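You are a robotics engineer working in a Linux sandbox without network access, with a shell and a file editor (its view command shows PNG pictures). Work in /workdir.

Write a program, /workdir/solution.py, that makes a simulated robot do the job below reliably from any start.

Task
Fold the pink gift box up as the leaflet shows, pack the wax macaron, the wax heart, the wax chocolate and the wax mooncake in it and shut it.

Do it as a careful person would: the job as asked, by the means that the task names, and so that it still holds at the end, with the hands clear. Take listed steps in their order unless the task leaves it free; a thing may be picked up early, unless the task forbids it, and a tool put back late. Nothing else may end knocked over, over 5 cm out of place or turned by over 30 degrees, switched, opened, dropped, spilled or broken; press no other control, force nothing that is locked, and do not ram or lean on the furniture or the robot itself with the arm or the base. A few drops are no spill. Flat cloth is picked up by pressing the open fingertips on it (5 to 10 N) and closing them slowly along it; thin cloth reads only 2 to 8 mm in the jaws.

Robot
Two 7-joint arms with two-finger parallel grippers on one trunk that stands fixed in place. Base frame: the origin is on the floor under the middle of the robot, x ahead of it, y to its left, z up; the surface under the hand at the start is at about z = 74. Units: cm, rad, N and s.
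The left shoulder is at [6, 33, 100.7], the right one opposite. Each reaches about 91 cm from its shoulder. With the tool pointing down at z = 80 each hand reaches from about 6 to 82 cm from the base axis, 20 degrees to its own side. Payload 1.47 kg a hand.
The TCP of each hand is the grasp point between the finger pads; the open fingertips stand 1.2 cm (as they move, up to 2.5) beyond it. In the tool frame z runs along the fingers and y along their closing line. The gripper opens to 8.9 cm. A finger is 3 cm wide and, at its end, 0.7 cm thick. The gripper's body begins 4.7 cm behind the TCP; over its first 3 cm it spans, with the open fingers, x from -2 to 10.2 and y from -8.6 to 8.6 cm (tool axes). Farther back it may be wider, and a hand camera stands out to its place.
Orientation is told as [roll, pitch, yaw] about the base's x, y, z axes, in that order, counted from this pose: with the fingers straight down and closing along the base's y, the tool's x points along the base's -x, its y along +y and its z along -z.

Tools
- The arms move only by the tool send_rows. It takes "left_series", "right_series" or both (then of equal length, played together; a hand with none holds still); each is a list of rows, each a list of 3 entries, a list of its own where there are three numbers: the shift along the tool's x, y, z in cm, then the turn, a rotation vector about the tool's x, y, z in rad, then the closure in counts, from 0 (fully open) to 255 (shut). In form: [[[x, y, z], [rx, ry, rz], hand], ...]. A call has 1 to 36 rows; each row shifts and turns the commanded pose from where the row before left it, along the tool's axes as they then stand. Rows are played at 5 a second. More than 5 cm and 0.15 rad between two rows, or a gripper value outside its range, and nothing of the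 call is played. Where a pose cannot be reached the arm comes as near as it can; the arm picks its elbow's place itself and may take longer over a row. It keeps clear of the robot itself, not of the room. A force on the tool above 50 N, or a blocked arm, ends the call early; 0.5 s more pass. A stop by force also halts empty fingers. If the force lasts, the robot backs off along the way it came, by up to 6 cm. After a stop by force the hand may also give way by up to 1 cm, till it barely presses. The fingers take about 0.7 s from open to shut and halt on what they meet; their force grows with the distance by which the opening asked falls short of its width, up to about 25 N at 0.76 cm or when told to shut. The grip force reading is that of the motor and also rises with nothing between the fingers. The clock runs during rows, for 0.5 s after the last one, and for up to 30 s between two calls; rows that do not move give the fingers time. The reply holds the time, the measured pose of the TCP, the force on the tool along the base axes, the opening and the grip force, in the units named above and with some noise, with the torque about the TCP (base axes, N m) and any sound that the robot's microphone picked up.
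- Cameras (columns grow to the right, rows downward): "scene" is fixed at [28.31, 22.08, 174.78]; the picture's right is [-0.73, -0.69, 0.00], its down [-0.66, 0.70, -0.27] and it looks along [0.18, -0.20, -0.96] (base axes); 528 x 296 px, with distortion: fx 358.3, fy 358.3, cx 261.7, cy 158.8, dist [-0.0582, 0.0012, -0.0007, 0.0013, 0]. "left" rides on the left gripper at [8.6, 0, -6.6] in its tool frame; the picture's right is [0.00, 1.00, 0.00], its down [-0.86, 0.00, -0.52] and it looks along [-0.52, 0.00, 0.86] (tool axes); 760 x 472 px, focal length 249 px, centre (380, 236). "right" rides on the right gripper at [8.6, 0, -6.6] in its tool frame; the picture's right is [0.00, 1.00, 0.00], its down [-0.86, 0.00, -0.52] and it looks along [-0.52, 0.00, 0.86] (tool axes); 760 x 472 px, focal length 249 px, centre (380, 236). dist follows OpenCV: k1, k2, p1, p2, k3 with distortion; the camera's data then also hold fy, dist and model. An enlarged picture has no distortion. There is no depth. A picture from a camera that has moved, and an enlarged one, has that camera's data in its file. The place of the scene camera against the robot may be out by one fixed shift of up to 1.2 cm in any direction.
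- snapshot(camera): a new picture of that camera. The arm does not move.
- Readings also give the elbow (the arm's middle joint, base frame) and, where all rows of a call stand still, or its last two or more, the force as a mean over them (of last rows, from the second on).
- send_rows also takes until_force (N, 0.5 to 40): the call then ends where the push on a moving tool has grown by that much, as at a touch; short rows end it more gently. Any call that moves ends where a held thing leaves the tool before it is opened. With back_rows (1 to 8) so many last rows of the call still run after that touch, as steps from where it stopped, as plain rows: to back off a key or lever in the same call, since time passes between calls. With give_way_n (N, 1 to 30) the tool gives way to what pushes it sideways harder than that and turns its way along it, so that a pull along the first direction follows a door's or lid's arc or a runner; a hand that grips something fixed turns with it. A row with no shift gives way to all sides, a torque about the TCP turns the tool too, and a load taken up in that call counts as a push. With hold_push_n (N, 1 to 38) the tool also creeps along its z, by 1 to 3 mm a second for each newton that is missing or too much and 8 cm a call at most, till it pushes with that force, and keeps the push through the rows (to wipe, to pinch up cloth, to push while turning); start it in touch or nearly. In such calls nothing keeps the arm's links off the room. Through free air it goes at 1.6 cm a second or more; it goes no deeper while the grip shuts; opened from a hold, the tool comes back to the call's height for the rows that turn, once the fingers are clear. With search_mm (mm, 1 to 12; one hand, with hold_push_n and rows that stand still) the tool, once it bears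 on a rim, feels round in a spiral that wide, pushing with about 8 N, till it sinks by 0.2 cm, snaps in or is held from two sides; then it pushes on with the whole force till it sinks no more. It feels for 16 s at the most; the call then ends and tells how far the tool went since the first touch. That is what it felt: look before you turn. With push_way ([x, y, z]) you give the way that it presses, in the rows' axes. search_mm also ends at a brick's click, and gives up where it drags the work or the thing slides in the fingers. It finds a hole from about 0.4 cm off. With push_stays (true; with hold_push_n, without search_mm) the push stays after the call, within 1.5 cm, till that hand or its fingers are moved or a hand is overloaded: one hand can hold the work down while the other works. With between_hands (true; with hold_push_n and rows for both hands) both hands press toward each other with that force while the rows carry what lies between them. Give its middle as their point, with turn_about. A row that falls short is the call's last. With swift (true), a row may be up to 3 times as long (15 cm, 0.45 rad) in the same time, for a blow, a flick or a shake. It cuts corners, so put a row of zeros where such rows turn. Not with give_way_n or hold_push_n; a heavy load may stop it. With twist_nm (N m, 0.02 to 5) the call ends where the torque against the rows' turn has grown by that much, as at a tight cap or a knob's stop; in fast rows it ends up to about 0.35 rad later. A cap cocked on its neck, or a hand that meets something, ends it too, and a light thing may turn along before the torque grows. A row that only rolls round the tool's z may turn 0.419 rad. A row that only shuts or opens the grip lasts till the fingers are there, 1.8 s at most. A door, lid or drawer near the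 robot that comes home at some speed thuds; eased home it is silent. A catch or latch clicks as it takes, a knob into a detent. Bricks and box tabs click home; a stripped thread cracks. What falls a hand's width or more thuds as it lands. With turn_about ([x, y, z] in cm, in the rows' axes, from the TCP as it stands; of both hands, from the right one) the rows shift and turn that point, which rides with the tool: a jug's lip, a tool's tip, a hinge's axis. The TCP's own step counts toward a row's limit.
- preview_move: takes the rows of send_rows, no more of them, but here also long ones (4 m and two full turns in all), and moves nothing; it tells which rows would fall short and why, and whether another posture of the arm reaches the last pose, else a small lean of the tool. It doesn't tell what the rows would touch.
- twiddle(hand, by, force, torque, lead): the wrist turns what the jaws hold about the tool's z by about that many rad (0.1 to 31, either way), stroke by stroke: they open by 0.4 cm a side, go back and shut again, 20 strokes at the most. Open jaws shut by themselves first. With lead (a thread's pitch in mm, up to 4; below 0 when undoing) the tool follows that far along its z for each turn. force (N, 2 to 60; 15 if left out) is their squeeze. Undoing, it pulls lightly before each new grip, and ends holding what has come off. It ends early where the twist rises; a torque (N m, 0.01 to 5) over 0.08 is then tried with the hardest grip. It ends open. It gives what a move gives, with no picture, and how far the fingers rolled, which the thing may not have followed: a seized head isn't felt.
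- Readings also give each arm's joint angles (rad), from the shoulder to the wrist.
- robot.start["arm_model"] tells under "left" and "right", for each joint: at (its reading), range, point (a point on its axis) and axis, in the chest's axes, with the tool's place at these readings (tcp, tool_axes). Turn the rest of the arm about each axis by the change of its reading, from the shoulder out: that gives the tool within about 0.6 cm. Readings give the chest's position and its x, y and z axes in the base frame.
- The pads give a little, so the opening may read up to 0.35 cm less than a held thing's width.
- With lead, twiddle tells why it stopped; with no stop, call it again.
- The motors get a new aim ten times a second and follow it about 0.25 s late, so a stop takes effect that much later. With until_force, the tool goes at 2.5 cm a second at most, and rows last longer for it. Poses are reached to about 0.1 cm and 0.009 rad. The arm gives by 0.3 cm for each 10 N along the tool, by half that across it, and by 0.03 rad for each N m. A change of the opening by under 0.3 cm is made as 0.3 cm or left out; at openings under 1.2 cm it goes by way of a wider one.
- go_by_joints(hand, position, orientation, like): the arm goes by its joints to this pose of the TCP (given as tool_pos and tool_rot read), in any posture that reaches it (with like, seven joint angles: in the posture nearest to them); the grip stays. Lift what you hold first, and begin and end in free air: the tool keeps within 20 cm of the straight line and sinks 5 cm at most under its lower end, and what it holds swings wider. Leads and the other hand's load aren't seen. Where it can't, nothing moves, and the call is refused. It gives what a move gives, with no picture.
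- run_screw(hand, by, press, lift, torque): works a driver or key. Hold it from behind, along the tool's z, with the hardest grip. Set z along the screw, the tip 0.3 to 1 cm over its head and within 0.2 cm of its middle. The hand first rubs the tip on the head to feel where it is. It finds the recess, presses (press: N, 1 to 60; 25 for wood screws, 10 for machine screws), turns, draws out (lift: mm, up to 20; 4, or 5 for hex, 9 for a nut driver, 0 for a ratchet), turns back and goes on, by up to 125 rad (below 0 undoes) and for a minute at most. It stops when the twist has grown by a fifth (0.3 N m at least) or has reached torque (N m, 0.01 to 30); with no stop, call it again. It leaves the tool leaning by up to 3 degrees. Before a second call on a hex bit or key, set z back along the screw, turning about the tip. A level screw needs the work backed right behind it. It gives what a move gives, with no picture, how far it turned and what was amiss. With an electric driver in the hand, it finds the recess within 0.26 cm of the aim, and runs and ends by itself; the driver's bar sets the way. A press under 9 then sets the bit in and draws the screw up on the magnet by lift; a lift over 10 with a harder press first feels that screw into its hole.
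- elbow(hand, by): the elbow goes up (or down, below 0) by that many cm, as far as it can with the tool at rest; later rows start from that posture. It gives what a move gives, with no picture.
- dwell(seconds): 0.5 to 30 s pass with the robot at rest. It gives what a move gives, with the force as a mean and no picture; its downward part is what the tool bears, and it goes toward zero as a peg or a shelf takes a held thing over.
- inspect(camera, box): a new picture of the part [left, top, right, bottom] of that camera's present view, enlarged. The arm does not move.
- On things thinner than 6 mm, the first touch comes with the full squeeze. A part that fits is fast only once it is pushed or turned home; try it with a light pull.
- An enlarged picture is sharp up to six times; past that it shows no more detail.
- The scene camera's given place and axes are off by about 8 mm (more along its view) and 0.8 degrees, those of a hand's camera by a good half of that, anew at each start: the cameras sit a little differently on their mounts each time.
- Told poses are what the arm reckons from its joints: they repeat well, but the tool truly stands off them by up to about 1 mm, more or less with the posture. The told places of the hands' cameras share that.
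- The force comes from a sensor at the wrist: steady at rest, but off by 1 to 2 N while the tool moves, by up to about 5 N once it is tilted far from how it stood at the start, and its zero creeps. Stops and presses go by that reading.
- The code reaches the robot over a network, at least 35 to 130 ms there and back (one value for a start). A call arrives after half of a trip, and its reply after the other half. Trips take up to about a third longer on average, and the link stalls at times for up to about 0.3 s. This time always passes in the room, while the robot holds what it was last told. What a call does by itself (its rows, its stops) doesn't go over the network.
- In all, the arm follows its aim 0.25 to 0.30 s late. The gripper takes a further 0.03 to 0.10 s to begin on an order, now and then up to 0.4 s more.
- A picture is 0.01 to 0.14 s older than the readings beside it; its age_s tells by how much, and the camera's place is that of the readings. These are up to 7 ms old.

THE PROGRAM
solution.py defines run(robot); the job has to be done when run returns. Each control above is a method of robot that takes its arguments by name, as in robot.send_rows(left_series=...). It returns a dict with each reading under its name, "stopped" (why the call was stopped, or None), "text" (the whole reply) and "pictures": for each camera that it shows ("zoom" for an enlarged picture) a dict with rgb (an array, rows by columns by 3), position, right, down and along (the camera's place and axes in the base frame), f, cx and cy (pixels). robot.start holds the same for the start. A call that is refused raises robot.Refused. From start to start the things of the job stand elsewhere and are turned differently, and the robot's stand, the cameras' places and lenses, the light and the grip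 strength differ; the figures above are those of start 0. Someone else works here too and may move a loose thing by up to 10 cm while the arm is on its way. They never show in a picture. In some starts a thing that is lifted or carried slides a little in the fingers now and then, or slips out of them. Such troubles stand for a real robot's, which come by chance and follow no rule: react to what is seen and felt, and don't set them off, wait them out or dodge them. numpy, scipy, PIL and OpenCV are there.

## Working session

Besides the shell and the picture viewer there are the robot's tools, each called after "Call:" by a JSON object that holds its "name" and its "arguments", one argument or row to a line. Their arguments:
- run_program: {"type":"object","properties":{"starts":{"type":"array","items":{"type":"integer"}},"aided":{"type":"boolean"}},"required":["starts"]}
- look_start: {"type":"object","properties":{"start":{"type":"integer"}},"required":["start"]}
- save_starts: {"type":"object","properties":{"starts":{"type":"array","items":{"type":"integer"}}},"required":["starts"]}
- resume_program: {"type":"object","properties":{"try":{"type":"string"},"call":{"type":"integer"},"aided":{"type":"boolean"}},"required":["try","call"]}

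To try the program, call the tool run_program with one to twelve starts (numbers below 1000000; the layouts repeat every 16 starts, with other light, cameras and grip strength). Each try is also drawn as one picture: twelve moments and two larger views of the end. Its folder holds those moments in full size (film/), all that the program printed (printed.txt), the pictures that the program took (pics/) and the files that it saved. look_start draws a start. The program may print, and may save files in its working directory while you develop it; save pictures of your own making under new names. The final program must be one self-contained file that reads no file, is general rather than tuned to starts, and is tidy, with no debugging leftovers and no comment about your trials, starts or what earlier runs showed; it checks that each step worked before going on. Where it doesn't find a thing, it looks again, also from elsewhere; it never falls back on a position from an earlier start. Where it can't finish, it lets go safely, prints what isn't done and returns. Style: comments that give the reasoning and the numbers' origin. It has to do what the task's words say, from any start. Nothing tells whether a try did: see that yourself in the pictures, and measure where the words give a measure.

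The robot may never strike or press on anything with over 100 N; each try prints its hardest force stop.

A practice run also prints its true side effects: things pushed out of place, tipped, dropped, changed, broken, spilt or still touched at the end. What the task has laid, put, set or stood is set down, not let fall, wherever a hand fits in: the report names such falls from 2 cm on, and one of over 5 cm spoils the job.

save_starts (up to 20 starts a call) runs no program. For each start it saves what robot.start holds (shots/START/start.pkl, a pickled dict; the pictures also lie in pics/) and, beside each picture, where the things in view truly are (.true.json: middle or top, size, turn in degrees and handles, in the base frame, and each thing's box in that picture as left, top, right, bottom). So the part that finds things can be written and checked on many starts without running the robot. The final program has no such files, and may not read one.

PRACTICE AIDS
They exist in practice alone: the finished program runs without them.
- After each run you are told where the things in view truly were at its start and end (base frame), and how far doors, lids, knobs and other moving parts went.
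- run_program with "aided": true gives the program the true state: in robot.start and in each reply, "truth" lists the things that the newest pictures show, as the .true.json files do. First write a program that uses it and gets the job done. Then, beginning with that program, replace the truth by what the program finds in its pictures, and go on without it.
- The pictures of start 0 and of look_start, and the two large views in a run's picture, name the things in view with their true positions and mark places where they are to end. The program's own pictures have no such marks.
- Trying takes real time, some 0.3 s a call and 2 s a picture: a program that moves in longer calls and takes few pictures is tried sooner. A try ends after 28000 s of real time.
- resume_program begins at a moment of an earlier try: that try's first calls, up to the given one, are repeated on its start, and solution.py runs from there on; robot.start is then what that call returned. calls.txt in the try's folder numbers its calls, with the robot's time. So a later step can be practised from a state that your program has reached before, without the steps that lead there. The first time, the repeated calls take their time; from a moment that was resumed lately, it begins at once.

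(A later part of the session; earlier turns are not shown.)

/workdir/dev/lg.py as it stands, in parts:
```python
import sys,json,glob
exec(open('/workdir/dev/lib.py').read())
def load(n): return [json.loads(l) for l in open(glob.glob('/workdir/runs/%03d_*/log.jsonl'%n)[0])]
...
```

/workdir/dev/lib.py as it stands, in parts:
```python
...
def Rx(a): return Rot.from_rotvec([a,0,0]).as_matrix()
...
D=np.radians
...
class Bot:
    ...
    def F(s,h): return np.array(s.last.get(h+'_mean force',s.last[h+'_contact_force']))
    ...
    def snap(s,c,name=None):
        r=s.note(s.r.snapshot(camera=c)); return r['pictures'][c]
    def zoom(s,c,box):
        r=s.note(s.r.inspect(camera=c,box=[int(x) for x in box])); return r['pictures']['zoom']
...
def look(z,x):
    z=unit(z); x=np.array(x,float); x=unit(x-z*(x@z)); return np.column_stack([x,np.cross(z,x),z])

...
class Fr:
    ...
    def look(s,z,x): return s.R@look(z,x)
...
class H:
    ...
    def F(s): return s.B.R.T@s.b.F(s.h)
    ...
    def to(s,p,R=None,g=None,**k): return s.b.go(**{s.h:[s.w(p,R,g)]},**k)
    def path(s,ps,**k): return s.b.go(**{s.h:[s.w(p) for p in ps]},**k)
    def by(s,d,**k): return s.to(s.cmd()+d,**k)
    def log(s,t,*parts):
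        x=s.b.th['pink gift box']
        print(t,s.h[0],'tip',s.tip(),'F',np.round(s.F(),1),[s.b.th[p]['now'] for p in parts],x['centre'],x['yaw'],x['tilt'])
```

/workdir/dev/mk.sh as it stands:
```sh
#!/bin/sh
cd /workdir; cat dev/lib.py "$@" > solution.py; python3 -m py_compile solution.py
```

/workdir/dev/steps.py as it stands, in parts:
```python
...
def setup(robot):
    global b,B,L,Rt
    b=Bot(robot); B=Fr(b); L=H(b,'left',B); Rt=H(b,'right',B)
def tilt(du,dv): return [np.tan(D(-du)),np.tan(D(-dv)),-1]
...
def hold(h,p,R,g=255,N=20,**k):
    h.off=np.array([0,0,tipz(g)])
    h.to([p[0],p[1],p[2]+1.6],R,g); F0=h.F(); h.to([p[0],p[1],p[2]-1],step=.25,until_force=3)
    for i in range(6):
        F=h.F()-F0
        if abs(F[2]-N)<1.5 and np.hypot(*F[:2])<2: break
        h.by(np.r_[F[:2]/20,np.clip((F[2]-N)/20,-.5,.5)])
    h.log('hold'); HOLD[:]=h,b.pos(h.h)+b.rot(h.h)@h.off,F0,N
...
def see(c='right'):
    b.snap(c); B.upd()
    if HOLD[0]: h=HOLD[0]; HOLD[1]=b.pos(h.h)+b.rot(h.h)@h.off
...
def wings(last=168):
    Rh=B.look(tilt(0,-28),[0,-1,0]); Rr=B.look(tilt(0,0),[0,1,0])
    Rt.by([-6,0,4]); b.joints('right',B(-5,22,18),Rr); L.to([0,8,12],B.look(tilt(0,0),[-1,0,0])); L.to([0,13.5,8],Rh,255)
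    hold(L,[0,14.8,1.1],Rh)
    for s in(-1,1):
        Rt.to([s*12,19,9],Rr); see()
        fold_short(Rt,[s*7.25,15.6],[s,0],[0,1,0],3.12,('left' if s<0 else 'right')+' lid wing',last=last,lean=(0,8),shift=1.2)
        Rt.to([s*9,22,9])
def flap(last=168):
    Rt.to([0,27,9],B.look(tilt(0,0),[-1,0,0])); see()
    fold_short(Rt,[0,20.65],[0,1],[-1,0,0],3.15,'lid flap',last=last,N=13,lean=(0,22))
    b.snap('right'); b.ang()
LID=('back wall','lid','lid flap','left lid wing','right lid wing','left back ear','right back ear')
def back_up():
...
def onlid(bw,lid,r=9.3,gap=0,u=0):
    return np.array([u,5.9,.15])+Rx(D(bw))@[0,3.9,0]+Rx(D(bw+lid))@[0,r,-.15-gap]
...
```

```bash
cd /workdir
cat > dev/e12.py <<'EOF'
def openflap(to):
    h=Rt; h.off=np.array([0,0,2.43]); bw=b.th['back wall']['now']; lid=b.th['lid']['now']
    P=lambda f:onlid(bw,lid,r=10.85,gap=-.15)+Rx(D(bw+lid+f))@[0,2.6,.75]
    h.to([0,14,14],B.look(tilt(0,0),[-1,0,0]),255); h.to(P(125)+[0,-1,4]); h.to(P(125)); see('right')
    for f in range(110,20,-3):
        h.to(P(f)); h.to(P(f+12)); h.log(f,*LID[:3])
        if b.th['lid flap']['now']<=to: break
    h.by([0,-1,6])
def shut():
    Rh=B.look(tilt(0,-4),[0,-1,0]); h=Rt
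    h.off=np.array([0,0,2.43]); h.to([0,22,16]); h.to([0,25,14],B.look(tilt(0,35),[-1,0,0]),255)
    L.by([0,0,1]); L.to([-1,-2,8]); L.to([2,-7,8],Rh); see('left'); hold(L,[2,-6.55,4.2],Rh,N=15); see('left')
    h.to([-2,23,6]); h.to([-2,21.5,3.5])
    def end(bw,lid): return onlid(bw,lid,r=10.85,u=-2)+np.array([0,.75-1.2*.5,-1.2*.87])
    h.path([end(a,0) for a in range(25,91,5)])
    def go(ps,tag): h.path([onlid(*p,gap=.5,u=-2,r=7) for p in ps]); b.snap('left'); h.log(tag,*LID[:3])
    go([(90,10)],'10'); go([(90,18)],'18')
    for a in(35,50): go([(90,x) for x in(a-10,a-5,a)],a)
    for a in(56,62,68,74,80,86): h.to(onlid(90,a,gap=.3,u=-2,r=7)); b.snap('left'); h.log(a,*LID[:3]); print(L.F())
    L.by([0,-.5,1]); L.to([2,-10,7]); b.snap('left'); h.log('off',*LID[:3])
    for a in(90,93): h.to(onlid(90,a,gap=.25,u=-2,r=7)); h.log(a,*LID[:3])
    for i in range(2): h.by([0,0,-.25]); h.log('press',*LID[:3])
    b.snap('left')
    for i in range(5): h.by([0,0,.5]); h.log('free',*LID[:3])
def run(robot):
    setup(robot); see('right'); openflap(85); shut()
EOF
dev/mk.sh dev/steps.py dev/e12.py
```

```text
(no output)
```

Call:
{"name": "resume_program", "arguments": {
  "try": "040_start2",
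  "call": 346,
  "aided": true
}}

```text
start 2: the program crashed; ended at 492 s after 1 calls; force stops 0; side effects: sweet box is still touched; picture: runs/043_start2/film.png
truly, at the start (base frame, cm): pink gift box middle [48.9, -6.1, 74.1], turned 177.0 degrees; wax macaron middle [53.3, 21.7, 75.0], turned -23.0 degrees; pink gift box inside top [48.9, -6.3, 74.3], turned 177.0 degrees; wax heart middle [69.8, 13.6, 74.9], turned -86.0 degrees; wax chocolate middle [51.3, -37.0, 74.8], turned 177.0 degrees; wax mooncake middle [69.6, -29.9, 74.9], turned -21.0 degrees; core pin middle [47.0, 30.5, 77.3], turned -90.0 degrees; pink gift box inner wall middle [49.5, 6.3, 74.1], turned to 0.0 degrees (shut 90.0, open 0.0); pink gift box right lid wing middle [39.5, -21.1, 74.1], turned to 0.0 degrees (shut 90.0, open 0.0); pink gift box wall top middle [49.4, 4.1, 74.1], turned to -0.0 degrees (shut 90.0, open 0.0); pink gift box right front ear middle [39.7, 2.4, 74.1], turned to -0.0 degrees (shut 90.0, open 0.0); pink gift box lid middle [48.1, -21.3, 74.1], turned to -0.0 degrees (shut 90.0, open 0.0); pink gift box front wall middle [49.3, 1.8, 74.1], turned to -0.0 degrees (shut 90.0, open 0.0); core pin middle [47.0, 34.5, 77.3], turned -90.0 degrees; pink gift box lid flap middle [47.7, -28.2, 74.1], turned to 0.0 degrees (shut 90.0, open 0.0); pink gift box right back ear middle [38.9, -13.4, 74.1], turned to 0.0 degrees (shut 90.0, open 0.0)
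truly, at the end (base frame, cm): pink gift box middle [52.4, -4.3, 74.1], turned 180.0 degrees; wax macaron middle [53.3, 21.7, 75.0], turned -23.0 degrees; pink gift box inside top [52.4, -4.4, 74.3], turned 180.0 degrees; wax heart middle [69.8, 13.6, 74.9], turned -86.0 degrees; wax chocolate middle [51.3, -37.0, 74.8], turned 177.0 degrees; wax mooncake middle [69.6, -29.9, 74.9], turned -21.0 degrees; pink gift box inner wall middle [52.5, 0.9, 76.2], turned to 91.9 degrees (shut 90.0, open 0.0); pink gift box left front ear middle [57.7, 1.3, 76.1], turned to 89.5 degrees (shut 90.0, open 0.0); pink gift box wall top middle [52.5, 1.3, 78.1], turned to 87.1 degrees (shut 90.0, open 0.0); pink gift box front wall middle [52.5, 1.7, 76.1], turned to 89.2 degrees (shut 90.0, open 0.0); pink gift box left side middle [60.1, -4.3, 76.1], turned to 88.6 degrees (shut 90.0, open 0.0); pink gift box right lid wing middle [45.4, -18.7, 78.8], turned to 97.8 degrees (shut 90.0, open 0.0); pink gift box left back ear middle [57.9, -10.2, 76.1], turned to 80.8 degrees (shut 90.0, open 0.0); pink gift box right front ear middle [47.2, 1.3, 76.2], turned to 89.5 degrees (shut 90.0, open 0.0); pink gift box lid flap middle [52.4, -23.2, 80.5], turned to 103.5 degrees (shut 90.0, open 0.0); pink gift box back wall middle [52.4, -12.0, 74.9], turned to 21.3 degrees (shut 90.0, open 0.0)
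truly, parts that move: pink gift box inner wall turns from 90 (shut) to 0 (open) degrees: 0 at the start, 0 to 91.9 on the way, 91.9 at the end; pink gift box right lid wing turns from 90 (shut) to 0 (open) degrees: 0 at the start, 0 to 97.8 on the way, 97.8 at the end; pink gift box wall top turns from 90 (shut) to 0 (open) degrees: -0 at the start, -0 to 87.1 on the way, 87.1 at the end; pink gift box right front ear turns from 90 (shut) to 0 (open) degrees: -0 at the start, -0 to 89.5 on the way, 89.5 at the end; pink gift box lid turns from 90 (shut) to 0 (open) degrees: -0 at the start, -0 to -0 on the way, -0 at the end; pink gift box front wall turns from 90 (shut) to 0 (open) degrees: -0 at the start, -0 to 89.2 on the way, 89.2 at the end; pink gift box lid flap turns from 90 (shut) to 0 (open) degrees: 0 at the start, 0 to 103.5 on the way, 103.5 at the end; pink gift box right back ear turns from 90 (shut) to 0 (open) degrees: 0 at the start, 0 to 0 on the way, 0 at the end
Traceback (most recent call last):
  File "solution.py", line 337, in run
    setup(robot); see('right'); openflap(85); shut()
                                ~~~~~~~~^^^^
  File "solution.py", line 313, in openflap
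    h=Rt; h.off=np.array([0,0,2.43]); bw=b.th['back wall']['now']; lid=b.th['lid']['now']
                                                                       ~~~~^^^^^^^
KeyError: 'lid'
```

```bash
cd /workdir; sed -i "s/lid=b.th\['lid'\]\['now'\]/lid=-1.5/" dev/e12.py; python3 - <<'EOF'
import re
s=open('/workdir/dev/lib.py').read()
s=s.replace("[s.b.th[p]['now'] for p in parts]","[s.b.th.get(p,{}).get('now') for p in parts]")
open('/workdir/dev/lib.py','w').write(s)
EOF
dev/mk.sh dev/steps.py dev/e12.py
```

```text
(no output)
```

Call:
{"name": "resume_program", "arguments": {
  "try": "040_start2",
  "call": 346,
  "aided": true
}}

```text
start 2: the program ran to its end; ended at 582 s after 116 calls; force stops 0; side effects: none; picture: runs/044_start2/film.png
truly, at the start (base frame, cm): pink gift box middle [48.9, -6.1, 74.1], turned 177.0 degrees; wax macaron middle [53.3, 21.7, 75.0], turned -23.0 degrees; pink gift box inside top [48.9, -6.3, 74.3], turned 177.0 degrees; wax heart middle [69.8, 13.6, 74.9], turned -86.0 degrees; wax chocolate middle [51.3, -37.0, 74.8], turned 177.0 degrees; wax mooncake middle [69.6, -29.9, 74.9], turned -21.0 degrees; core pin middle [47.0, 30.5, 77.3], turned -90.0 degrees; pink gift box inner wall middle [49.5, 6.3, 74.1], turned to 0.0 degrees (shut 90.0, open 0.0); pink gift box right lid wing middle [39.5, -21.1, 74.1], turned to 0.0 degrees (shut 90.0, open 0.0); pink gift box wall top middle [49.4, 4.1, 74.1], turned to -0.0 degrees (shut 90.0, open 0.0); pink gift box right front ear middle [39.7, 2.4, 74.1], turned to -0.0 degrees (shut 90.0, open 0.0); pink gift box lid middle [48.1, -21.3, 74.1], turned to -0.0 degrees (shut 90.0, open 0.0); pink gift box front wall middle [49.3, 1.8,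 74.1], turned to -0.0 degrees (shut 90.0, open 0.0); core pin middle [47.0, 34.5, 77.3], turned -90.0 degrees; pink gift box lid flap middle [47.7, -28.2, 74.1], turned to 0.0 degrees (shut 90.0, open 0.0); pink gift box right back ear middle [38.9, -13.4, 74.1], turned to 0.0 degrees (shut 90.0, open 0.0)
truly, at the end (base frame, cm): pink gift box middle [51.8, -3.5, 74.1], turned 180.0 degrees; wax macaron middle [53.3, 21.7, 75.0], turned -23.0 degrees; pink gift box inside top [51.8, -3.7, 74.3], turned 180.0 degrees; wax heart middle [69.8, 13.6, 74.9], turned -86.0 degrees; wax chocolate middle [51.3, -37.0, 74.8], turned 177.0 degrees; wax mooncake middle [69.6, -29.9, 74.9], turned -21.0 degrees; pink gift box wall top middle [51.8, 2.1, 78.1], turned to 87.0 degrees (shut 90.0, open 0.0); pink gift box left side middle [59.5, -3.5, 76.1], turned to 88.7 degrees (shut 90.0, open 0.0); pink gift box left back ear middle [57.3, -9.5, 76.1], turned to 80.7 degrees (shut 90.0, open 0.0); pink gift box front wall middle [51.8, 2.4, 76.1], turned to 89.2 degrees (shut 90.0, open 0.0); pink gift box inner wall middle [51.8, 1.7, 76.2], turned to 92.0 degrees (shut 90.0, open 0.0); pink gift box left front ear middle [57.1, 2.1, 76.1], turned to 89.5 degrees (shut 90.0, open 0.0); pink gift box back wall middle [51.8, -11.3, 74.9], turned to 20.9 degrees (shut 90.0, open 0.0); pink gift box right back ear middle [46.3, -9.5, 76.1], turned to 79.2 degrees (shut 90.0, open 0.0); pink gift box right side middle [44.1, -3.5, 76.1], turned to 88.7 degrees (shut 90.0, open 0.0); pink gift box left lid wing middle [58.7, -17.8, 78.9], turned to 100.4 degrees (shut 90.0, open 0.0)
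truly, parts that move: pink gift box inner wall turns from 90 (shut) to 0 (open) degrees: 0 at the start, 0 to 92 on the way, 92 at the end; pink gift box right lid wing turns from 90 (shut) to 0 (open) degrees: 0 at the start, 0 to 97.8 on the way, 97.7 at the end; pink gift box wall top turns from 90 (shut) to 0 (open) degrees: -0 at the start, -0 to 87.1 on the way, 87 at the end; pink gift box right front ear turns from 90 (shut) to 0 (open) degrees: -0 at the start, -0 to 90.1 on the way, 89.5 at the end; pink gift box lid turns from 90 (shut) to 0 (open) degrees: -0 at the start, -1.6 to 0.7 on the way, 0.3 at the end; pink gift box front wall turns from 90 (shut) to 0 (open) degrees: -0 at the start, -0 to 89.8 on the way, 89.2 at the end; pink gift box lid flap turns from 90 (shut) to 0 (open) degrees: 0 at the start, 0 to 103.6 on the way, 103.6 at the end; pink gift box right back ear turns from 90 (shut) to 0 (open) degrees: 0 at the start, 0 to 79.2 on the way, 79.2 at the end
[ 0.04 20.09  7.9 ] F [0.2 0.2 0.3] [16.9, -1.6, 102.6] [52.4, -4.3, 74.1] 180.0 0
32 r tip [ 0.08 20.29  7.84] F [0.3 0.4 0.2] [16.9, -1.6, 102.6] [52.4, -4.3, 74.1] 180.0 0
29 r tip [ 0.1  20.42  7.87] F [0.2 0.4 0.4] [16.9, -1.6, 102.6] [52.4, -4.3, 74.1] 180.0 0
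26 r tip [ 0.05 20.56  7.77] F [0.1 0.2 0.3] [16.9, -1.5, 102.6] [52.4, -4.3, 74.1] 180.0 0
23 r tip [ 0.06 20.66  7.79] F [0.  0.3 0.1] [16.9, -1.5, 102.6] [52.4, -4.3, 74.1] 180.0 0
hold l tip [ 2.53 -6.5   4.12] F [-1.3 -0.2 13.9] [] [52.2, -4.2, 74.2] 180.0 0
10 r tip [-1.92  5.42 11.05] F [0.2 0.2 0.1] [22.0, 0.7, 103.6] [52.2, -4.2, 74.1] 180.0 0
18 r tip [-1.88  4.52 10.92] F [ 0.2  0.1 -0.3] [22.0, 0.7, 103.6] [52.2, -4.2, 74.1] 180.0 0
35 r tip [-1.91  2.48 10.18] F [ 0.5  0.4 -0.1] [22.0, 0.7, 103.6] [52.2, -4.2, 74.1] 180.0 0
50 r tip [-1.9   1.05  9.  ] F [ 0.2  0.4 -0.2] [22.0, 0.7, 103.6] [52.2, -4.2, 74.1] 180.0 0
56 r tip [-1.89  0.42  8.34] F [0.6 0.2 0. ] [22.0, 0.7, 103.6] [52.2, -4.2, 74.2] 180.0 0
[-1.  -0.2 13.8]
62 r tip [-1.89  0.05  7.72] F [0.3 0.1 0. ] [22.0, 0.7, 103.6] [52.2, -4.2, 74.1] 180.0 0
[-0.5 -0.4 14.5]
68 r tip [-1.87 -0.28  7.1 ] F [0.6 0.3 0. ] [22.0, 0.7, 103.6] [52.2, -4.2, 74.1] 180.0 0
[-0.5 -0.6 14.7]
74 r tip [-1.85 -0.59  6.42] F [ 0.3 -0.   0.2] [22.0, 0.7, 103.6] [52.2, -4.2, 74.1] 180.0 0
[-0.7 -0.5 14.5]
80 r tip [-1.89 -0.8   5.66] F [ 0.4  0.3 -0.1] [22.0, 0.7, 103.6] [52.2, -4.2, 74.1] 180.0 0
[-0.5 -0.7 14.6]
86 r tip [-1.93 -0.92  4.99] F [0.4 0.3 0.1] [22.0, 0.7, 103.6] [52.2, -4.2, 74.1] 180.0 0
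[-0.7 -0.5 14.5]
off r tip [-1.93 -0.9   4.97] F [0.3 0.3 0. ] [20.9, 0.3, 103.6] [51.8, -3.5, 74.1] 180.0 0
90 r tip [-1.93 -1.01  4.44] F [0.4 0.1 0.1] [20.9, 0.3, 103.6] [51.8, -3.5, 74.1] 180.0 0
93 r tip [-1.93 -1.    4.05] F [0.3 0.3 0. ] [20.9, 0.3, 103.6] [51.8, -3.5, 74.1] 180.0 0
press r tip [-1.9  -0.98  3.83] F [0.4 0.2 0.1] [20.9, 0.3, 103.6] [51.8, -3.5, 74.1] 180.0 0
press r tip [-1.91 -0.99  3.6 ] F [ 0.5  0.3 -0.1] [20.9, 0.3, 103.6] [51.8, -3.5, 74.1] 180.0 0
free r tip [-1.88 -0.98  4.03] F [0.5 0.2 0. ] [20.9, 0.3, 103.6] [51.8, -3.5, 74.1] 180.0 0
free r tip [-1.87 -0.98  4.56] F [ 0.6  0.2 -0.2] [20.9, 0.3, 103.6] [51.8, -3.5, 74.1] 180.0 0
free r tip [-1.84 -0.98  5.08] F [ 0.3  0.4 -0.1] [20.9, 0.3, 103.6] [51.8, -3.5, 74.1] 180.0 0
free r tip [-1.91 -1.02  5.57] F [ 0.5  0.2 -0.2] [20.9, 0.3, 103.6] [51.8, -3.5, 74.1] 180.0 0
free r tip [-1.91 -1.02  6.01] F [ 0.5  0.3 -0.4] [20.9, 0.3, 103.6] [51.8, -3.5, 74.1] 180.0 0
```

```bash
cd /workdir; ls runs/001*/pics runs/002*/pics | head -60; python3 - <<'EOF'
import json,glob
r=[json.loads(l) for l in open('runs/041_start2/log.jsonl')]
for t in r[-1]['truth']: print(t)
EOF
```

```text
runs/002_start2/pics:
000_left.json
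000_left.png
000_right.json
000_right.png
000_scene.json
000_scene.png
001_zoom.json
001_zoom.png
003_right.json
003_right.png
006_zoom.json
006_zoom.png
{'name': 'pink gift box', 'centre': [52.3, -4.1, 74.1], 'size': [15.3, 11.8, 0.3], 'yaw': -180.0, 'tilt': 0, 'foot_top_z': [74.0, 74.3]}
{'name': 'wax macaron', 'centre': [53.3, 21.7, 75.0], 'size': [4.2, 4.1, 2.0], 'yaw': -23.0, 'tilt': 0, 'foot_top_z': [74.0, 76.0]}
{'name': 'pink gift box inside', 'top': [52.3, -4.3, 74.3], 'size': [12.6, 8.1], 'yaw': -180.0}
{'name': 'wax heart', 'centre': [69.8, 13.6, 74.9], 'size': [4.3, 3.6, 1.8], 'yaw': -86.0, 'tilt': 0, 'foot_top_z': [74.0, 75.8]}
{'name': 'wax chocolate', 'centre': [51.3, -37.0, 74.8], 'size': [4.8, 3.2, 1.7], 'yaw': 177.0, 'tilt': 0, 'foot_top_z': [74.0, 75.7]}
{'name': 'wax mooncake', 'centre': [69.6, -29.9, 74.9], 'size': [4.1, 4.0, 1.9], 'yaw': -21.0, 'tilt': 0, 'foot_top_z': [74.0, 75.9]}
{'name': 'pink gift box lid', 'centre': [52.3, -4.8, 78.7], 'moves': 'turns', 'axis': [-1.0, 0.0, 0.0], 'pivot': [52.3, -10.1, 78.0], 'now': 85.1, 'shut_open': [90.0, 0.0]}
{'name': 'pink gift box lid flap', 'centre': [52.3, 0.4, 77.9], 'handles': [[52.3, 0.3, 77.1]], 'moves': 'turns', 'axis': [-1.0, 0.0, 0.0], 'pivot': [52.3, 0.6, 79.4], 'now': 103.3, 'shut_open': [90.0, 0.0]}
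{'name': 'pink gift box wall top', 'centre': [52.3, 1.5, 78.1], 'moves': 'turns', 'axis': [1.0, 0.0, 0.0], 'pivot': [52.3, 1.9, 78.0], 'now': 87.0, 'shut_open': [90.0, 0.0]}
{'name': 'pink gift box inner wall', 'centre': [52.3, 1.1, 76.2], 'handles': [[52.3, 1.1, 75.1]], 'moves': 'turns', 'axis': [1.0, 0.0, 0.0], 'pivot': [52.3, 1.2, 78.1], 'now': 92.0, 'shut_open': [90.0, 0.0]}
{'name': 'pink gift box left lid wing', 'centre': [59.2, -4.3, 77.4], 'handles': [[59.1, -3.4, 76.6]], 'moves': 'turns', 'axis': [0.0, 0.99, 0.12], 'pivot': [59.5, -4.7, 78.7], 'now': 100.4, 'shut_open': [90.0, 0.0]}
{'name': 'pink gift box front wall', 'centre': [52.3, 1.9, 76.1], 'moves': 'turns', 'axis': [1.0, 0.0, 0.0], 'pivot': [52.3, 1.8, 74.1], 'now': 89.2, 'shut_open': [90.0, 0.0]}
{'name': 'pink gift box left front ear', 'centre': [57.5, 1.5, 76.1], 'handles': [[55.7, 1.5, 75.3]], 'moves': 'turns', 'axis': [0.01, 0.0, 1.0], 'pivot': [59.9, 1.5, 76.2], 'now': 89.5, 'shut_open': [90.0, 0.0]}
{'name': 'pink gift box left side', 'centre': [60.0, -4.1, 76.1], 'moves': 'turns', 'axis': [0.0, -1.0, 0.0], 'pivot': [59.9, -4.1, 74.1], 'now': 89.5, 'shut_open': [90.0, 0.0]}
{'name': 'pink gift box back wall', 'centre': [52.3, -10.1, 76.1], 'moves': 'turns', 'axis': [-1.0, 0.0, 0.0], 'pivot': [52.3, -10.0, 74.1], 'now': 87.8, 'shut_open': [90.0, 0.0]}
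{'name': 'pink gift box left back ear', 'centre': [57.8, -9.7, 76.1], 'handles': [[56.1, -9.7, 75.3]], 'moves': 'turns', 'axis': [-0.01, 0.0, -1.0], 'pivot': [60.0, -9.6, 76.2], 'now': 89.3, 'shut_open': [90.0, 0.0]}ls: cannot access 'runs/001*/pics': No such file or directory
```

```bash
cd /workdir; ls runs/00[1-5]*/pics/*zoom.png 2>/dev/null; python3 -c "
from PIL import Image
import glob
for f in sorted(glob.glob('runs/00[1-6]*/pics/*zoom.png')): print(f,Image.open(f).size)"; ls runs | head
```

```text
runs/002_start2/pics/001_zoom.png
runs/002_start2/pics/006_zoom.png
runs/003_start2/pics/004_zoom.png
runs/003_start2/pics/005_zoom.png
runs/003_start2/pics/006_zoom.png
runs/003_start2/pics/007_zoom.png
runs/003_start2/pics/008_zoom.png
runs/003_start2/pics/009_zoom.png
runs/003_start2/pics/013_zoom.png
runs/004_start2/pics/005_zoom.png
runs/004_start2/pics/010_zoom.png
runs/005_start2/pics/008_zoom.png
runs/005_start2/pics/012_zoom.png
runs/005_start2/pics/017_zoom.png
runs/005_start2/pics/021_zoom.png
runs/005_start2/pics/026_zoom.png
runs/005_start2/pics/030_zoom.png
runs/002_start2/pics/001_zoom.png (528, 296)
runs/002_start2/pics/006_zoom.png (760, 472)
runs/003_start2/pics/004_zoom.png (760, 472)
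runs/003_start2/pics/005_zoom.png (760, 472)
runs/003_start2/pics/006_zoom.png (760, 472)
runs/003_start2/pics/007_zoom.png (760, 472)
runs/003_start2/pics/008_zoom.png (760, 472)
runs/003_start2/pics/009_zoom.png (760, 472)
runs/003_start2/pics/013_zoom.png (760, 472)
runs/004_start2/pics/005_zoom.png (760, 472)
runs/004_start2/pics/010_zoom.png (760, 472)
runs/005_start2/pics/008_zoom.png (760, 472)
runs/005_start2/pics/012_zoom.png (760, 472)
runs/005_start2/pics/017_zoom.png (760, 472)
runs/005_start2/pics/021_zoom.png (760, 472)
runs/005_start2/pics/026_zoom.png (760, 472)
runs/005_start2/pics/030_zoom.png (760, 472)
002_start2
003_start2
004_start2
005_start2
006_start2
007_start2
008_start2
009_start2
010_start2
011_start2
```

View /workdir/runs/002_start2/pics/001_zoom.png

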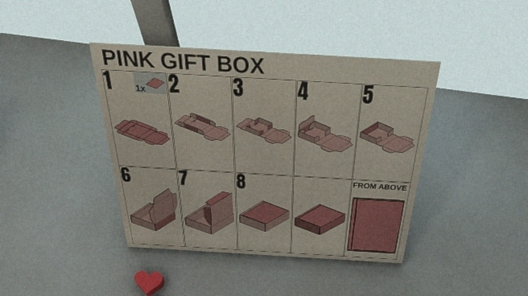

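```bash
cd /workdir; cat dev/vis.py; python3 dev/vis.py 003_start2 '*zoom.png' 3 0.75
```

```text
import cv2, json, numpy as np, glob, sys
def load(f):
    c=json.load(open(f.replace('.png','.json'))); c={k:(np.array(v) if isinstance(v,list) else v) for k,v in c.items()}; c['rgb']=cv2.imread(f)[:,:,::-1]; return c
def proj(c,P):
    d=np.asarray(P,float)-c['position']; z=d@c['along']
    return np.stack([c['cx']+c['f']*(d@c['right'])/z,c['cy']+c['f']*(d@c['down'])/z],-1)
def ortho(c,o,eu,ev,ur,vr,s):
    U,V=np.meshgrid(np.arange(ur[0],ur[1],1/s),np.arange(vr[0],vr[1],1/s))
    q=proj(c,np.array(o)+U[...,None]*eu+V[...,None]*ev).astype(np.float32)
    return cv2.remap(np.ascontiguousarray(c['rgb']),q[...,0],q[...,1],cv2.INTER_CUBIC)
def sheet(fs,out,cols=3,sc=1.0,flip=False,gain=1.0):
    ims=[]
    for f in fs:
        im=cv2.imread(f)
        if flip and 'scene' not in f: im=im[::-1,::-1]
        im=cv2.resize(im,(int(760*sc),int(472*sc)),interpolation=cv2.INTER_AREA); im=np.clip(im*gain,0,255).astype(np.uint8)
        cv2.putText(im,f.split('/')[-1][:-4],(4,16),0,0.55,(0,0,255),2); ims.append(im)
    while len(ims)%cols: ims.append(ims[0]*0)
    cv2.imwrite(out,np.vstack([np.hstack(ims[i:i+cols]) for i in range(0,len(ims),cols)]))
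if __name__=='__main__':
    d=sorted(glob.glob('/workdir/runs/%03d_*'%int(sys.argv[1])))[0]
    pat=sys.argv[2] if len(sys.argv)>2 else '*'
    fs=[f for p in pat.split(',') for f in sorted(glob.glob(d+'/pics/'+p+'.png')) if '/000_' not in f]
    fs=sorted(set(fs))
    cols=int(sys.argv[3]) if len(sys.argv)>3 else 3
    sheet(fs,'/workdir/view/a.png',cols,float(sys.argv[4]) if len(sys.argv)>4 else 0.7,gain=1.25)Traceback (most recent call last):
  File "/workdir/dev/vis.py", line 21, in <module>
    d=sorted(glob.glob('/workdir/runs/%03d_*'%int(sys.argv[1])))[0]
                                              ~~~^^^^^^^^^^^^^
ValueError: invalid literal for int() with base 10: '003_start2'
```

View /workdir/view/a.png

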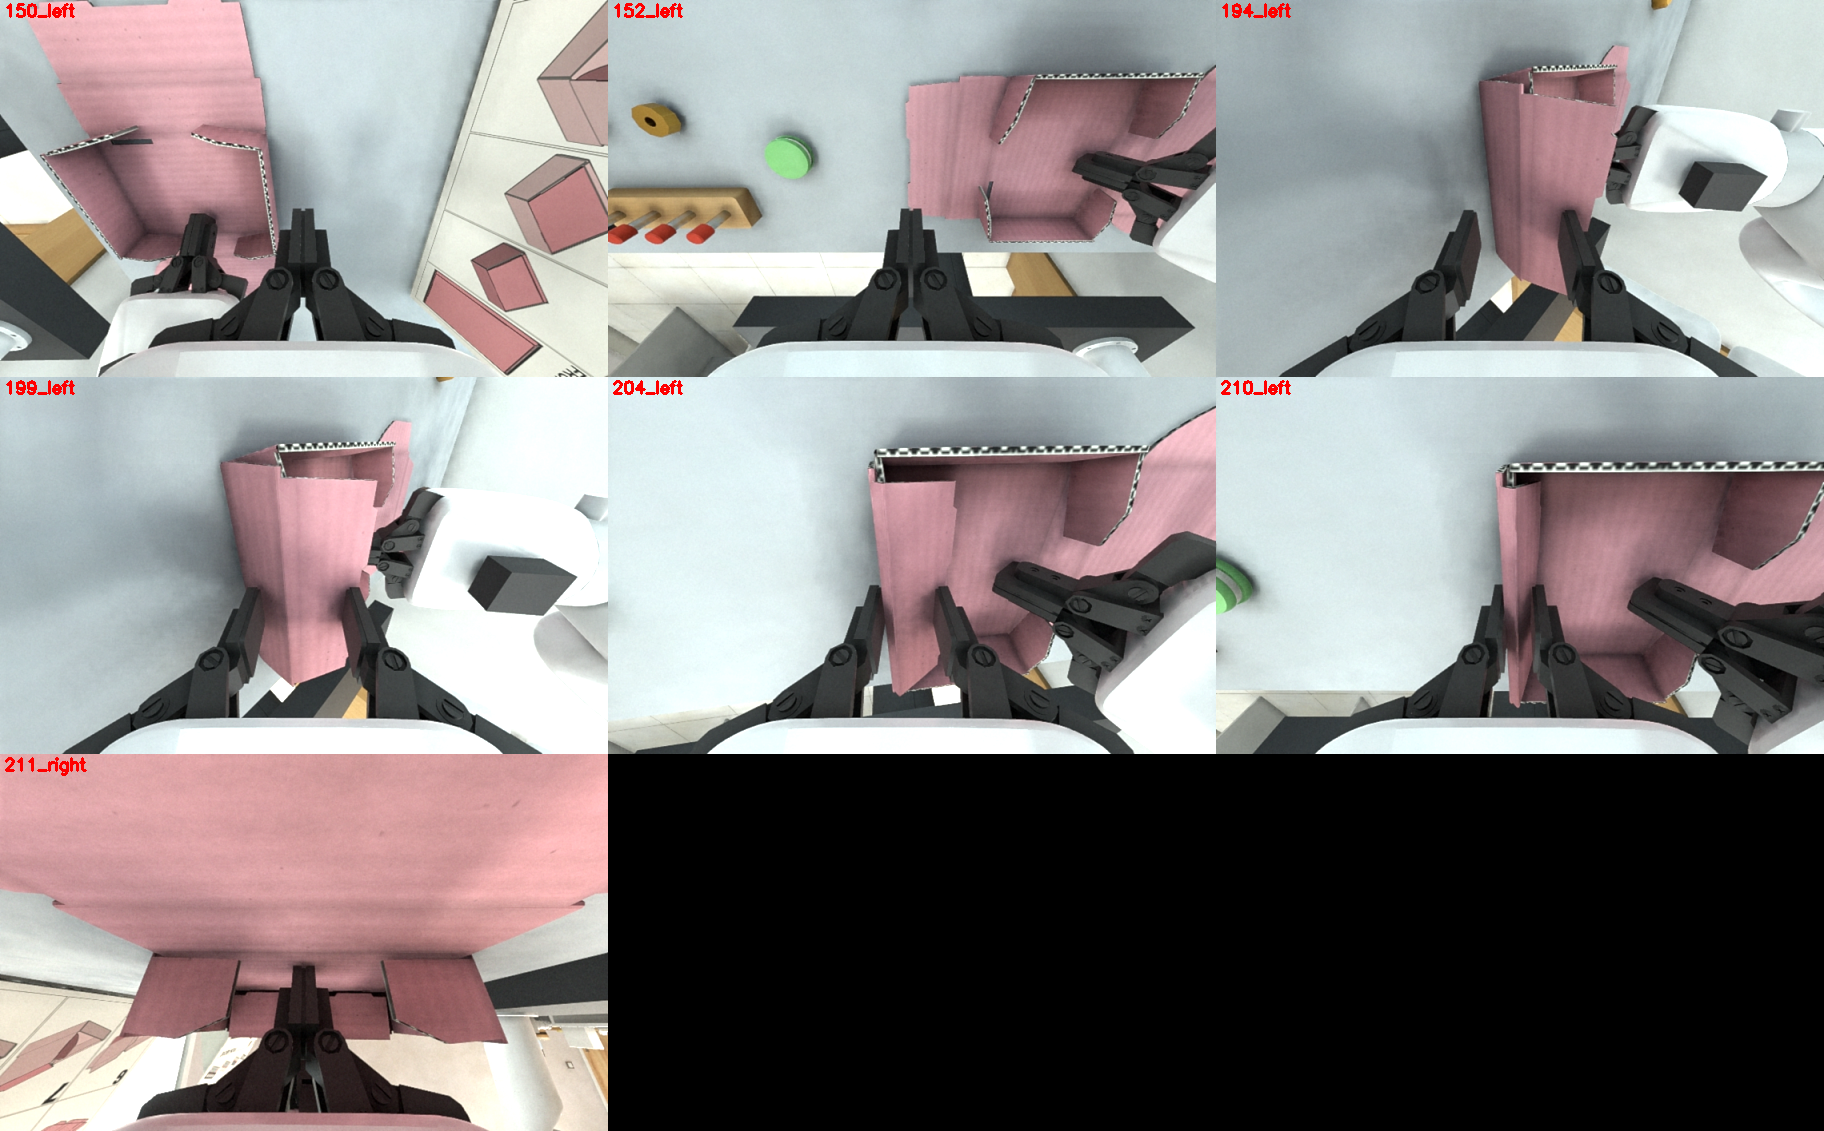

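```bash
cd /workdir; tail -5 runs/037_start2/solution.py; cat > dev/e12.py <<'EOF'
def shut():
    Rh=B.look(tilt(0,-4),[0,-1,0]); h=Rt
    h.off=np.array([0,0,2.43]); h.to([4,22,16]); h.to([0,25,14],B.look(tilt(0,30),[-1,0,0]),255)
    L.by([0,0,1]); L.to([-1,-2,8]); L.to([2,-7,8],Rh); see('left'); hold(L,[2,-6.55,4.2],Rh,N=15); see('left')
    h.to([-2,23,6]); h.to([-2,21.5,3.5])
    def end(bw,lid): return onlid(bw,lid,r=10.85,u=-2)+np.array([0,.75-1.2*.5,-1.2*.87])
    h.path([end(a,0) for a in range(25,91,5)]); h.log('up',*LID[:3])
    def go(ps,tag): h.path([onlid(*p,gap=.5,u=-2,r=8) for p in ps]); b.snap('left'); h.log(tag,*LID[:3])
    go([(90,10)],'10'); go([(90,18)],'18')
    for a in(35,50): go([(90,x) for x in(a-10,a-5,a)],a)
    for a in(56,62,68,74,80,86): h.to(onlid(90,a,gap=.3,u=-2,r=8)); b.snap('left'); h.log(a,*LID[:3])
    L.by([0,-.5,1]); L.to([2,-10,7]); b.snap('left'); h.log('off',*LID[:3])
    for a in(90,93): h.to(onlid(90,a,gap=.25,u=-2,r=8)); h.log(a,*LID[:3])
    for i in range(3): h.by([0,0,-.25]); h.log('press',*LID[:3])
    b.snap('left')
    for i in range(5): h.by([0,0,.6]); h.log('free',*LID[:3])
def run(robot):
    setup(robot); see('left'); wings(157); flap(146); back_up(); shut()
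EOF
dev/mk.sh dev/steps.py dev/e12.py
```

```text
    b.go(right=[G(0,4)[:2]+(gof(2.5),),G(0)]); b.go(right=[(None,None,255)]*2); h.log('grip %.2f'%b.last['right_width'],*LID)
    for a in(15,30,45): b.go(right=[G(x) for x in(a-10,a-5,a)]); h.log(a,*LID)
    b.go(right=[G(x) for x in(38,31,24)]); h.log(24,*LID); b.go(right=[(None,None,gof(2.5))]*2+[G(24,4)]); h.log('free',*LID)
def run(robot):
    setup(robot); see('left'); L.by([0,0,6]); wings(165); flap(182); back_up()
```

Call:
{"name": "resume_program", "arguments": {
  "try": "034_start2",
  "call": 218,
  "aided": true
}}

```text
start 2: the program ran to its end; ended at 536 s after 179 calls; force stops 0; side effects: sweet box lid is still touched; picture: runs/045_start2/film.png
truly, at the start (base frame, cm): pink gift box middle [48.9, -6.1, 74.1], turned 177.0 degrees; wax macaron middle [53.3, 21.7, 75.0], turned -23.0 degrees; pink gift box inside top [48.9, -6.3, 74.3], turned 177.0 degrees; wax heart middle [69.8, 13.6, 74.9], turned -86.0 degrees; wax chocolate middle [51.3, -37.0, 74.8], turned 177.0 degrees; wax mooncake middle [69.6, -29.9, 74.9], turned -21.0 degrees; core pin middle [47.0, 30.5, 77.3], turned -90.0 degrees; pink gift box inner wall middle [49.5, 6.3, 74.1], turned to 0.0 degrees (shut 90.0, open 0.0); pink gift box right lid wing middle [39.5, -21.1, 74.1], turned to 0.0 degrees (shut 90.0, open 0.0); pink gift box wall top middle [49.4, 4.1, 74.1], turned to -0.0 degrees (shut 90.0, open 0.0); pink gift box right front ear middle [39.7, 2.4, 74.1], turned to -0.0 degrees (shut 90.0, open 0.0); pink gift box lid middle [48.1, -21.3, 74.1], turned to -0.0 degrees (shut 90.0, open 0.0); pink gift box front wall middle [49.3, 1.8, 74.1], turned to -0.0 degrees (shut 90.0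, open 0.0); core pin middle [47.0, 34.5, 77.3], turned -90.0 degrees; pink gift box lid flap middle [47.7, -28.2, 74.1], turned to 0.0 degrees (shut 90.0, open 0.0); pink gift box right back ear middle [38.9, -13.4, 74.1], turned to 0.0 degrees (shut 90.0, open 0.0)
truly, at the end (base frame, cm): pink gift box middle [52.0, -3.7, 74.1], turned -179.0 degrees; wax macaron middle [53.3, 21.7, 75.0], turned -23.0 degrees; wax heart middle [69.8, 13.6, 74.9], turned -86.0 degrees; wax chocolate middle [51.3, -37.0, 74.8], turned 177.0 degrees; wax mooncake middle [69.6, -29.9, 74.9], turned -21.0 degrees; pink gift box lid middle [52.0, -4.7, 79.3], turned to 81.1 degrees (shut 90.0, open 0.0); pink gift box lid flap middle [51.9, 0.9, 79.1], turned to 90.2 degrees (shut 90.0, open 0.0); pink gift box left lid wing middle [59.1, -4.0, 78.0], turned to 93.7 degrees (shut 90.0, open 0.0); pink gift box wall top middle [51.9, 1.9, 78.1], turned to 87.0 degrees (shut 90.0, open 0.0); pink gift box inner wall middle [51.9, 1.5, 76.2], turned to 91.9 degrees (shut 90.0, open 0.0); pink gift box left side middle [59.7, -3.6, 76.1], turned to 89.4 degrees (shut 90.0, open 0.0); pink gift box front wall middle [51.9, 2.2, 76.1], turned to 89.2 degrees (shut 90.0, open 0.0); pink gift box back wall middle [52.1, -9.8, 76.1], turned to 85.2 degrees (shut 90.0, open 0.0); pink gift box left back ear middle [57.5, -9.2, 76.1], turned to 89.1 degrees (shut 90.0, open 0.0); pink gift box right side middle [44.3, -3.8, 76.1], turned to 89.4 degrees (shut 90.0, open 0.0); core pin middle [47.0, 30.5, 77.3], turned -90.0 degrees
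truly, parts that move: pink gift box inner wall turns from 90 (shut) to 0 (open) degrees: 0 at the start, 0 to 91.9 on the way, 91.9 at the end; pink gift box right lid wing turns from 90 (shut) to 0 (open) degrees: 0 at the start, 0 to 159.5 on the way, 95.6 at the end; pink gift box wall top turns from 90 (shut) to 0 (open) degrees: -0 at the start, -0 to 87.4 on the way, 87 at the end; pink gift box right front ear turns from 90 (shut) to 0 (open) degrees: -0 at the start, -0 to -0 on the way, -0 at the end; pink gift box lid turns from 90 (shut) to 0 (open) degrees: -0 at the start, -5.7 to 93.1 on the way, 81.1 at the end; pink gift box front wall turns from 90 (shut) to 0 (open) degrees: -0 at the start, -0 to 90 on the way, 89.2 at the end; pink gift box lid flap turns from 90 (shut) to 0 (open) degrees: 0 at the start, 0 to 141.8 on the way, 90.2 at the end; pink gift box right back ear turns from 90 (shut) to 0 (open) degrees: 0 at the start, 0 to 86 on the way, 79.2 at the end
9.0 1
60 r tip [ 7.18 10.34  8.64] F [ 1.3  2.9 -4.3] [0.1, -4.9, 84.3, 93.8, 96.4, 86.0, 86.0] [52.3, -4.3, 74.3] 179.0 1
28 r tip [ 7.02 13.58  5.63] F [-0.2 -1.  -2.3] [0.1, -5.7, 84.3, 93.8, 97.6, 81.6, 81.6] [52.5, -4.3, 74.1] 180.0 0
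free r tip [ 6.43 14.03 10.49] F [0.2 0.4 0. ] [21.5, -1.2, 84.3, 93.8, 95.6, 80.8, 81.6] [52.5, -4.3, 74.1] 180.0 0
hold l tip [ 1.93 -6.45  4.13] F [ 0.9 -0.6 15.1] [] [52.3, -4.2, 74.1] -180.0 0
up r tip [-2.    6.22 13.91] F [0.6 0.9 0.3] [20.9, 10.8, 84.7] [52.3, -4.1, 74.2] -180.0 1
10 r tip [-1.97  5.13 12.06] F [-0.1  0.8  0.3] [85.9, 14.6, 84.5] [52.3, -4.1, 74.2] -180.0 1
18 r tip [-1.91  4.08 11.82] F [1.  0.7 0.2] [90.6, 14.7, 84.5] [52.3, -4.1, 74.2] -180.0 1
35 r tip [-1.99  1.81 10.93] F [0.3 1.4 0.3] [90.7, 31.1, 84.5] [52.3, -4.1, 74.3] -180.0 1
50 r tip [-1.98  0.23  9.69] F [-0.1  1.7  0.6] [90.7, 45.3, 84.5] [52.3, -4.1, 74.3] -180.0 1
56 r tip [-2.   -0.46  8.92] F [0.8 1.2 0.6] [90.7, 52.8, 84.5] [52.3, -4.1, 74.2] -180.0 0
62 r tip [-2.03 -0.85  8.27] F [0.5 2.5 1.9] [90.7, 58.0, 85.3] [52.3, -4.1, 74.2] -180.0 0
68 r tip [-2.01 -1.27  7.51] F [-0.2  1.9  1.6] [90.7, 64.4, 93.6] [52.3, -4.1, 74.2] -180.0 0
74 r tip [-2.   -1.6   6.76] F [0.9 1.8 1.6] [90.7, 70.8, 97.9] [52.3, -4.1, 74.1] -180.0 0
80 r tip [-2.01 -1.83  5.96] F [-0.2  0.2  1.4] [90.6, 77.2, 97.2] [52.3, -4.1, 74.1] -180.0 0
86 r tip [-1.96 -1.97  5.07] F [0.2 0.3 0.7] [90.6, 84.3, 94.6] [52.3, -4.1, 74.1] -180.0 0
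off r tip [-2.   -1.95  5.11] F [0.5 0.2 1.2] [89.4, 85.1, 93.3] [52.1, -3.8, 74.1] -180.0 0
90 r tip [-2.   -2.06  4.49] F [1.  0.1 1.2] [90.3, 89.3, 90.8] [52.1, -3.8, 74.1] -180.0 0
93 r tip [-2.02 -2.08  4.19] F [1.  0.1 2.5] [90.4, 91.3, 89.1] [52.1, -3.8, 74.1] -180.0 0
press r tip [-2.03 -2.08  3.95] F [1.4 0.4 4. ] [90.6, 92.9, 87.4] [52.1, -3.8, 74.1] -180.0 0
press r tip [-2.03 -2.08  3.91] F [2.7 1.5 7.5] [90.6, 92.9, 87.4] [52.1, -3.8, 74.1] -180.0 0
press r tip [-2.07 -2.09  3.85] F [ 3.9  2.  10.6] [90.6, 92.9, 87.4] [52.2, -3.8, 74.1] -180.0 0
free r tip [-2.03 -2.05  3.98] F [-0.4 -0.   2.4] [90.4, 93.1, 87.2] [52.1, -3.8, 74.1] -180.0 0
free r tip [-2.04 -2.03  4.51] F [0.2 0.2 0.8] [87.1, 92.2, 87.1] [52.1, -3.8, 74.1] -180.0 0
free r tip [-2.   -2.04  5.05] F [0.1 0.1 0.2] [86.3, 88.8, 89.0] [52.1, -3.8, 74.1] -180.0 0
free r tip [-2.04 -2.04  5.71] F [0.5 0.3 0.3] [85.7, 84.5, 90.4] [52.1, -3.8, 74.1] -180.0 0
free r tip [-1.86 -2.12  6.21] F [0.1 0.1 0.5] [85.2, 81.1, 90.2] [52.0, -3.7, 74.1] -179.0 0
```

```bash
cd /workdir; grep -n -E "dwell|snapshot|joints" runs/045_start2/calls.txt | awk -F: '{print $2}' | awk '$1>218' | head -14 | tr '\n' ';'; grep -E "flap|^(rest|held)" runs/045_start2/printed.txt | cut -c1-110; sed -n 14,24p runs/045_start2/printed.txt | cut -c1-110
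```

```text
219 297.3 s snapshot;221 301.8 s go_by_joints;233 317.8 s snapshot;259 361.3 s dwell;263 367.1 s snapshot;293 414.0 s dwell;297 420.9 s snapshot;324 465.3 s dwell;326 467.9 s snapshot;337 481.6 s snapshot;346 493.7 s snapshot;352 502.0 s snapshot;360 509.0 s snapshot;365 516.6 s snapshot;held r tip [-5.24 16.72  1.48] F [-1.8  0.5  1.8] [156.6] [52.8, -4.4, 74.2] 180.0 0
rest r tip [-9.54 16.74  7.44] F [ 0.1  0.3 -0.1] [93.9] [52.8, -4.4, 74.2] 180.0 0
held r tip [ 5.2  16.82  1.39] F [1.2 1.4 2.5] [159.5] [52.8, -4.4, 74.2] -180.0 0
rest r tip [ 9.59 16.87  7.45] F [ 0.4 -0.   0. ] [95.6] [52.8, -4.4, 74.2] -180.0 0
held r tip [-0.04 18.9   1.78] F [0.5 2.9 1.1] [141.8] [52.8, -4.4, 74.2] -180.0 0
rest r tip [-0.01 23.02  7.37] F [ 0.7  0.3 -0.3] [84.3] [52.8, -4.4, 74.2] -180.0 0
free r tip [10.25 15.62  4.16] F [ 0.   0.  -0.3] [44.6] [52.8, -4.4, 74.2] -180.0 0
over r tip [ 5.22 16.83  1.43] F [2.8 0.5 2.1] [158.7] [52.8, -4.4, 74.2] -180.0 0
held r tip [ 5.2  16.82  1.39] F [1.2 1.4 2.5] [159.5] [52.8, -4.4, 74.2] -180.0 0
rest r tip [ 9.59 16.87  7.45] F [ 0.4 -0.   0. ] [95.6] [52.8, -4.4, 74.2] -180.0 0
poke 49 n12 9.7 [-0.08 -8.3  19.6 ] r tip [-0.1  22.56  2.2 ] F [ 1.2 10.   4.2] [45.7] [52.8, -4.4, 74.2] -18
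free r tip [-0.02 24.18  0.28] F [0.4 0.1 0.3] [18.6] [52.8, -4.4, 74.2] -180.0 0
drag r tip [-0.03 23.09  0.71] F [1.9 8.9 2.3] [28.6] [52.8, -4.4, 74.2] -180.0 0
pad r tip [-0.03 20.75  2.36] F [0.8 5.3 1.9] [87.5] [52.8, -4.4, 74.2] -180.0 0
free r tip [ 0.04 23.73  4.17] F [ 0.2  0.2 -0.1] [41.9] [52.8, -4.4, 74.2] -180.0 0
over r tip [-0.06 18.98  1.77] F [0.1 3.3 1.3] [140.5] [52.8, -4.4, 74.2] -180.0 0
held r tip [-0.04 18.9   1.78] F [0.5 2.9 1.1] [141.8] [52.8, -4.4, 74.2] -180.0 0
```

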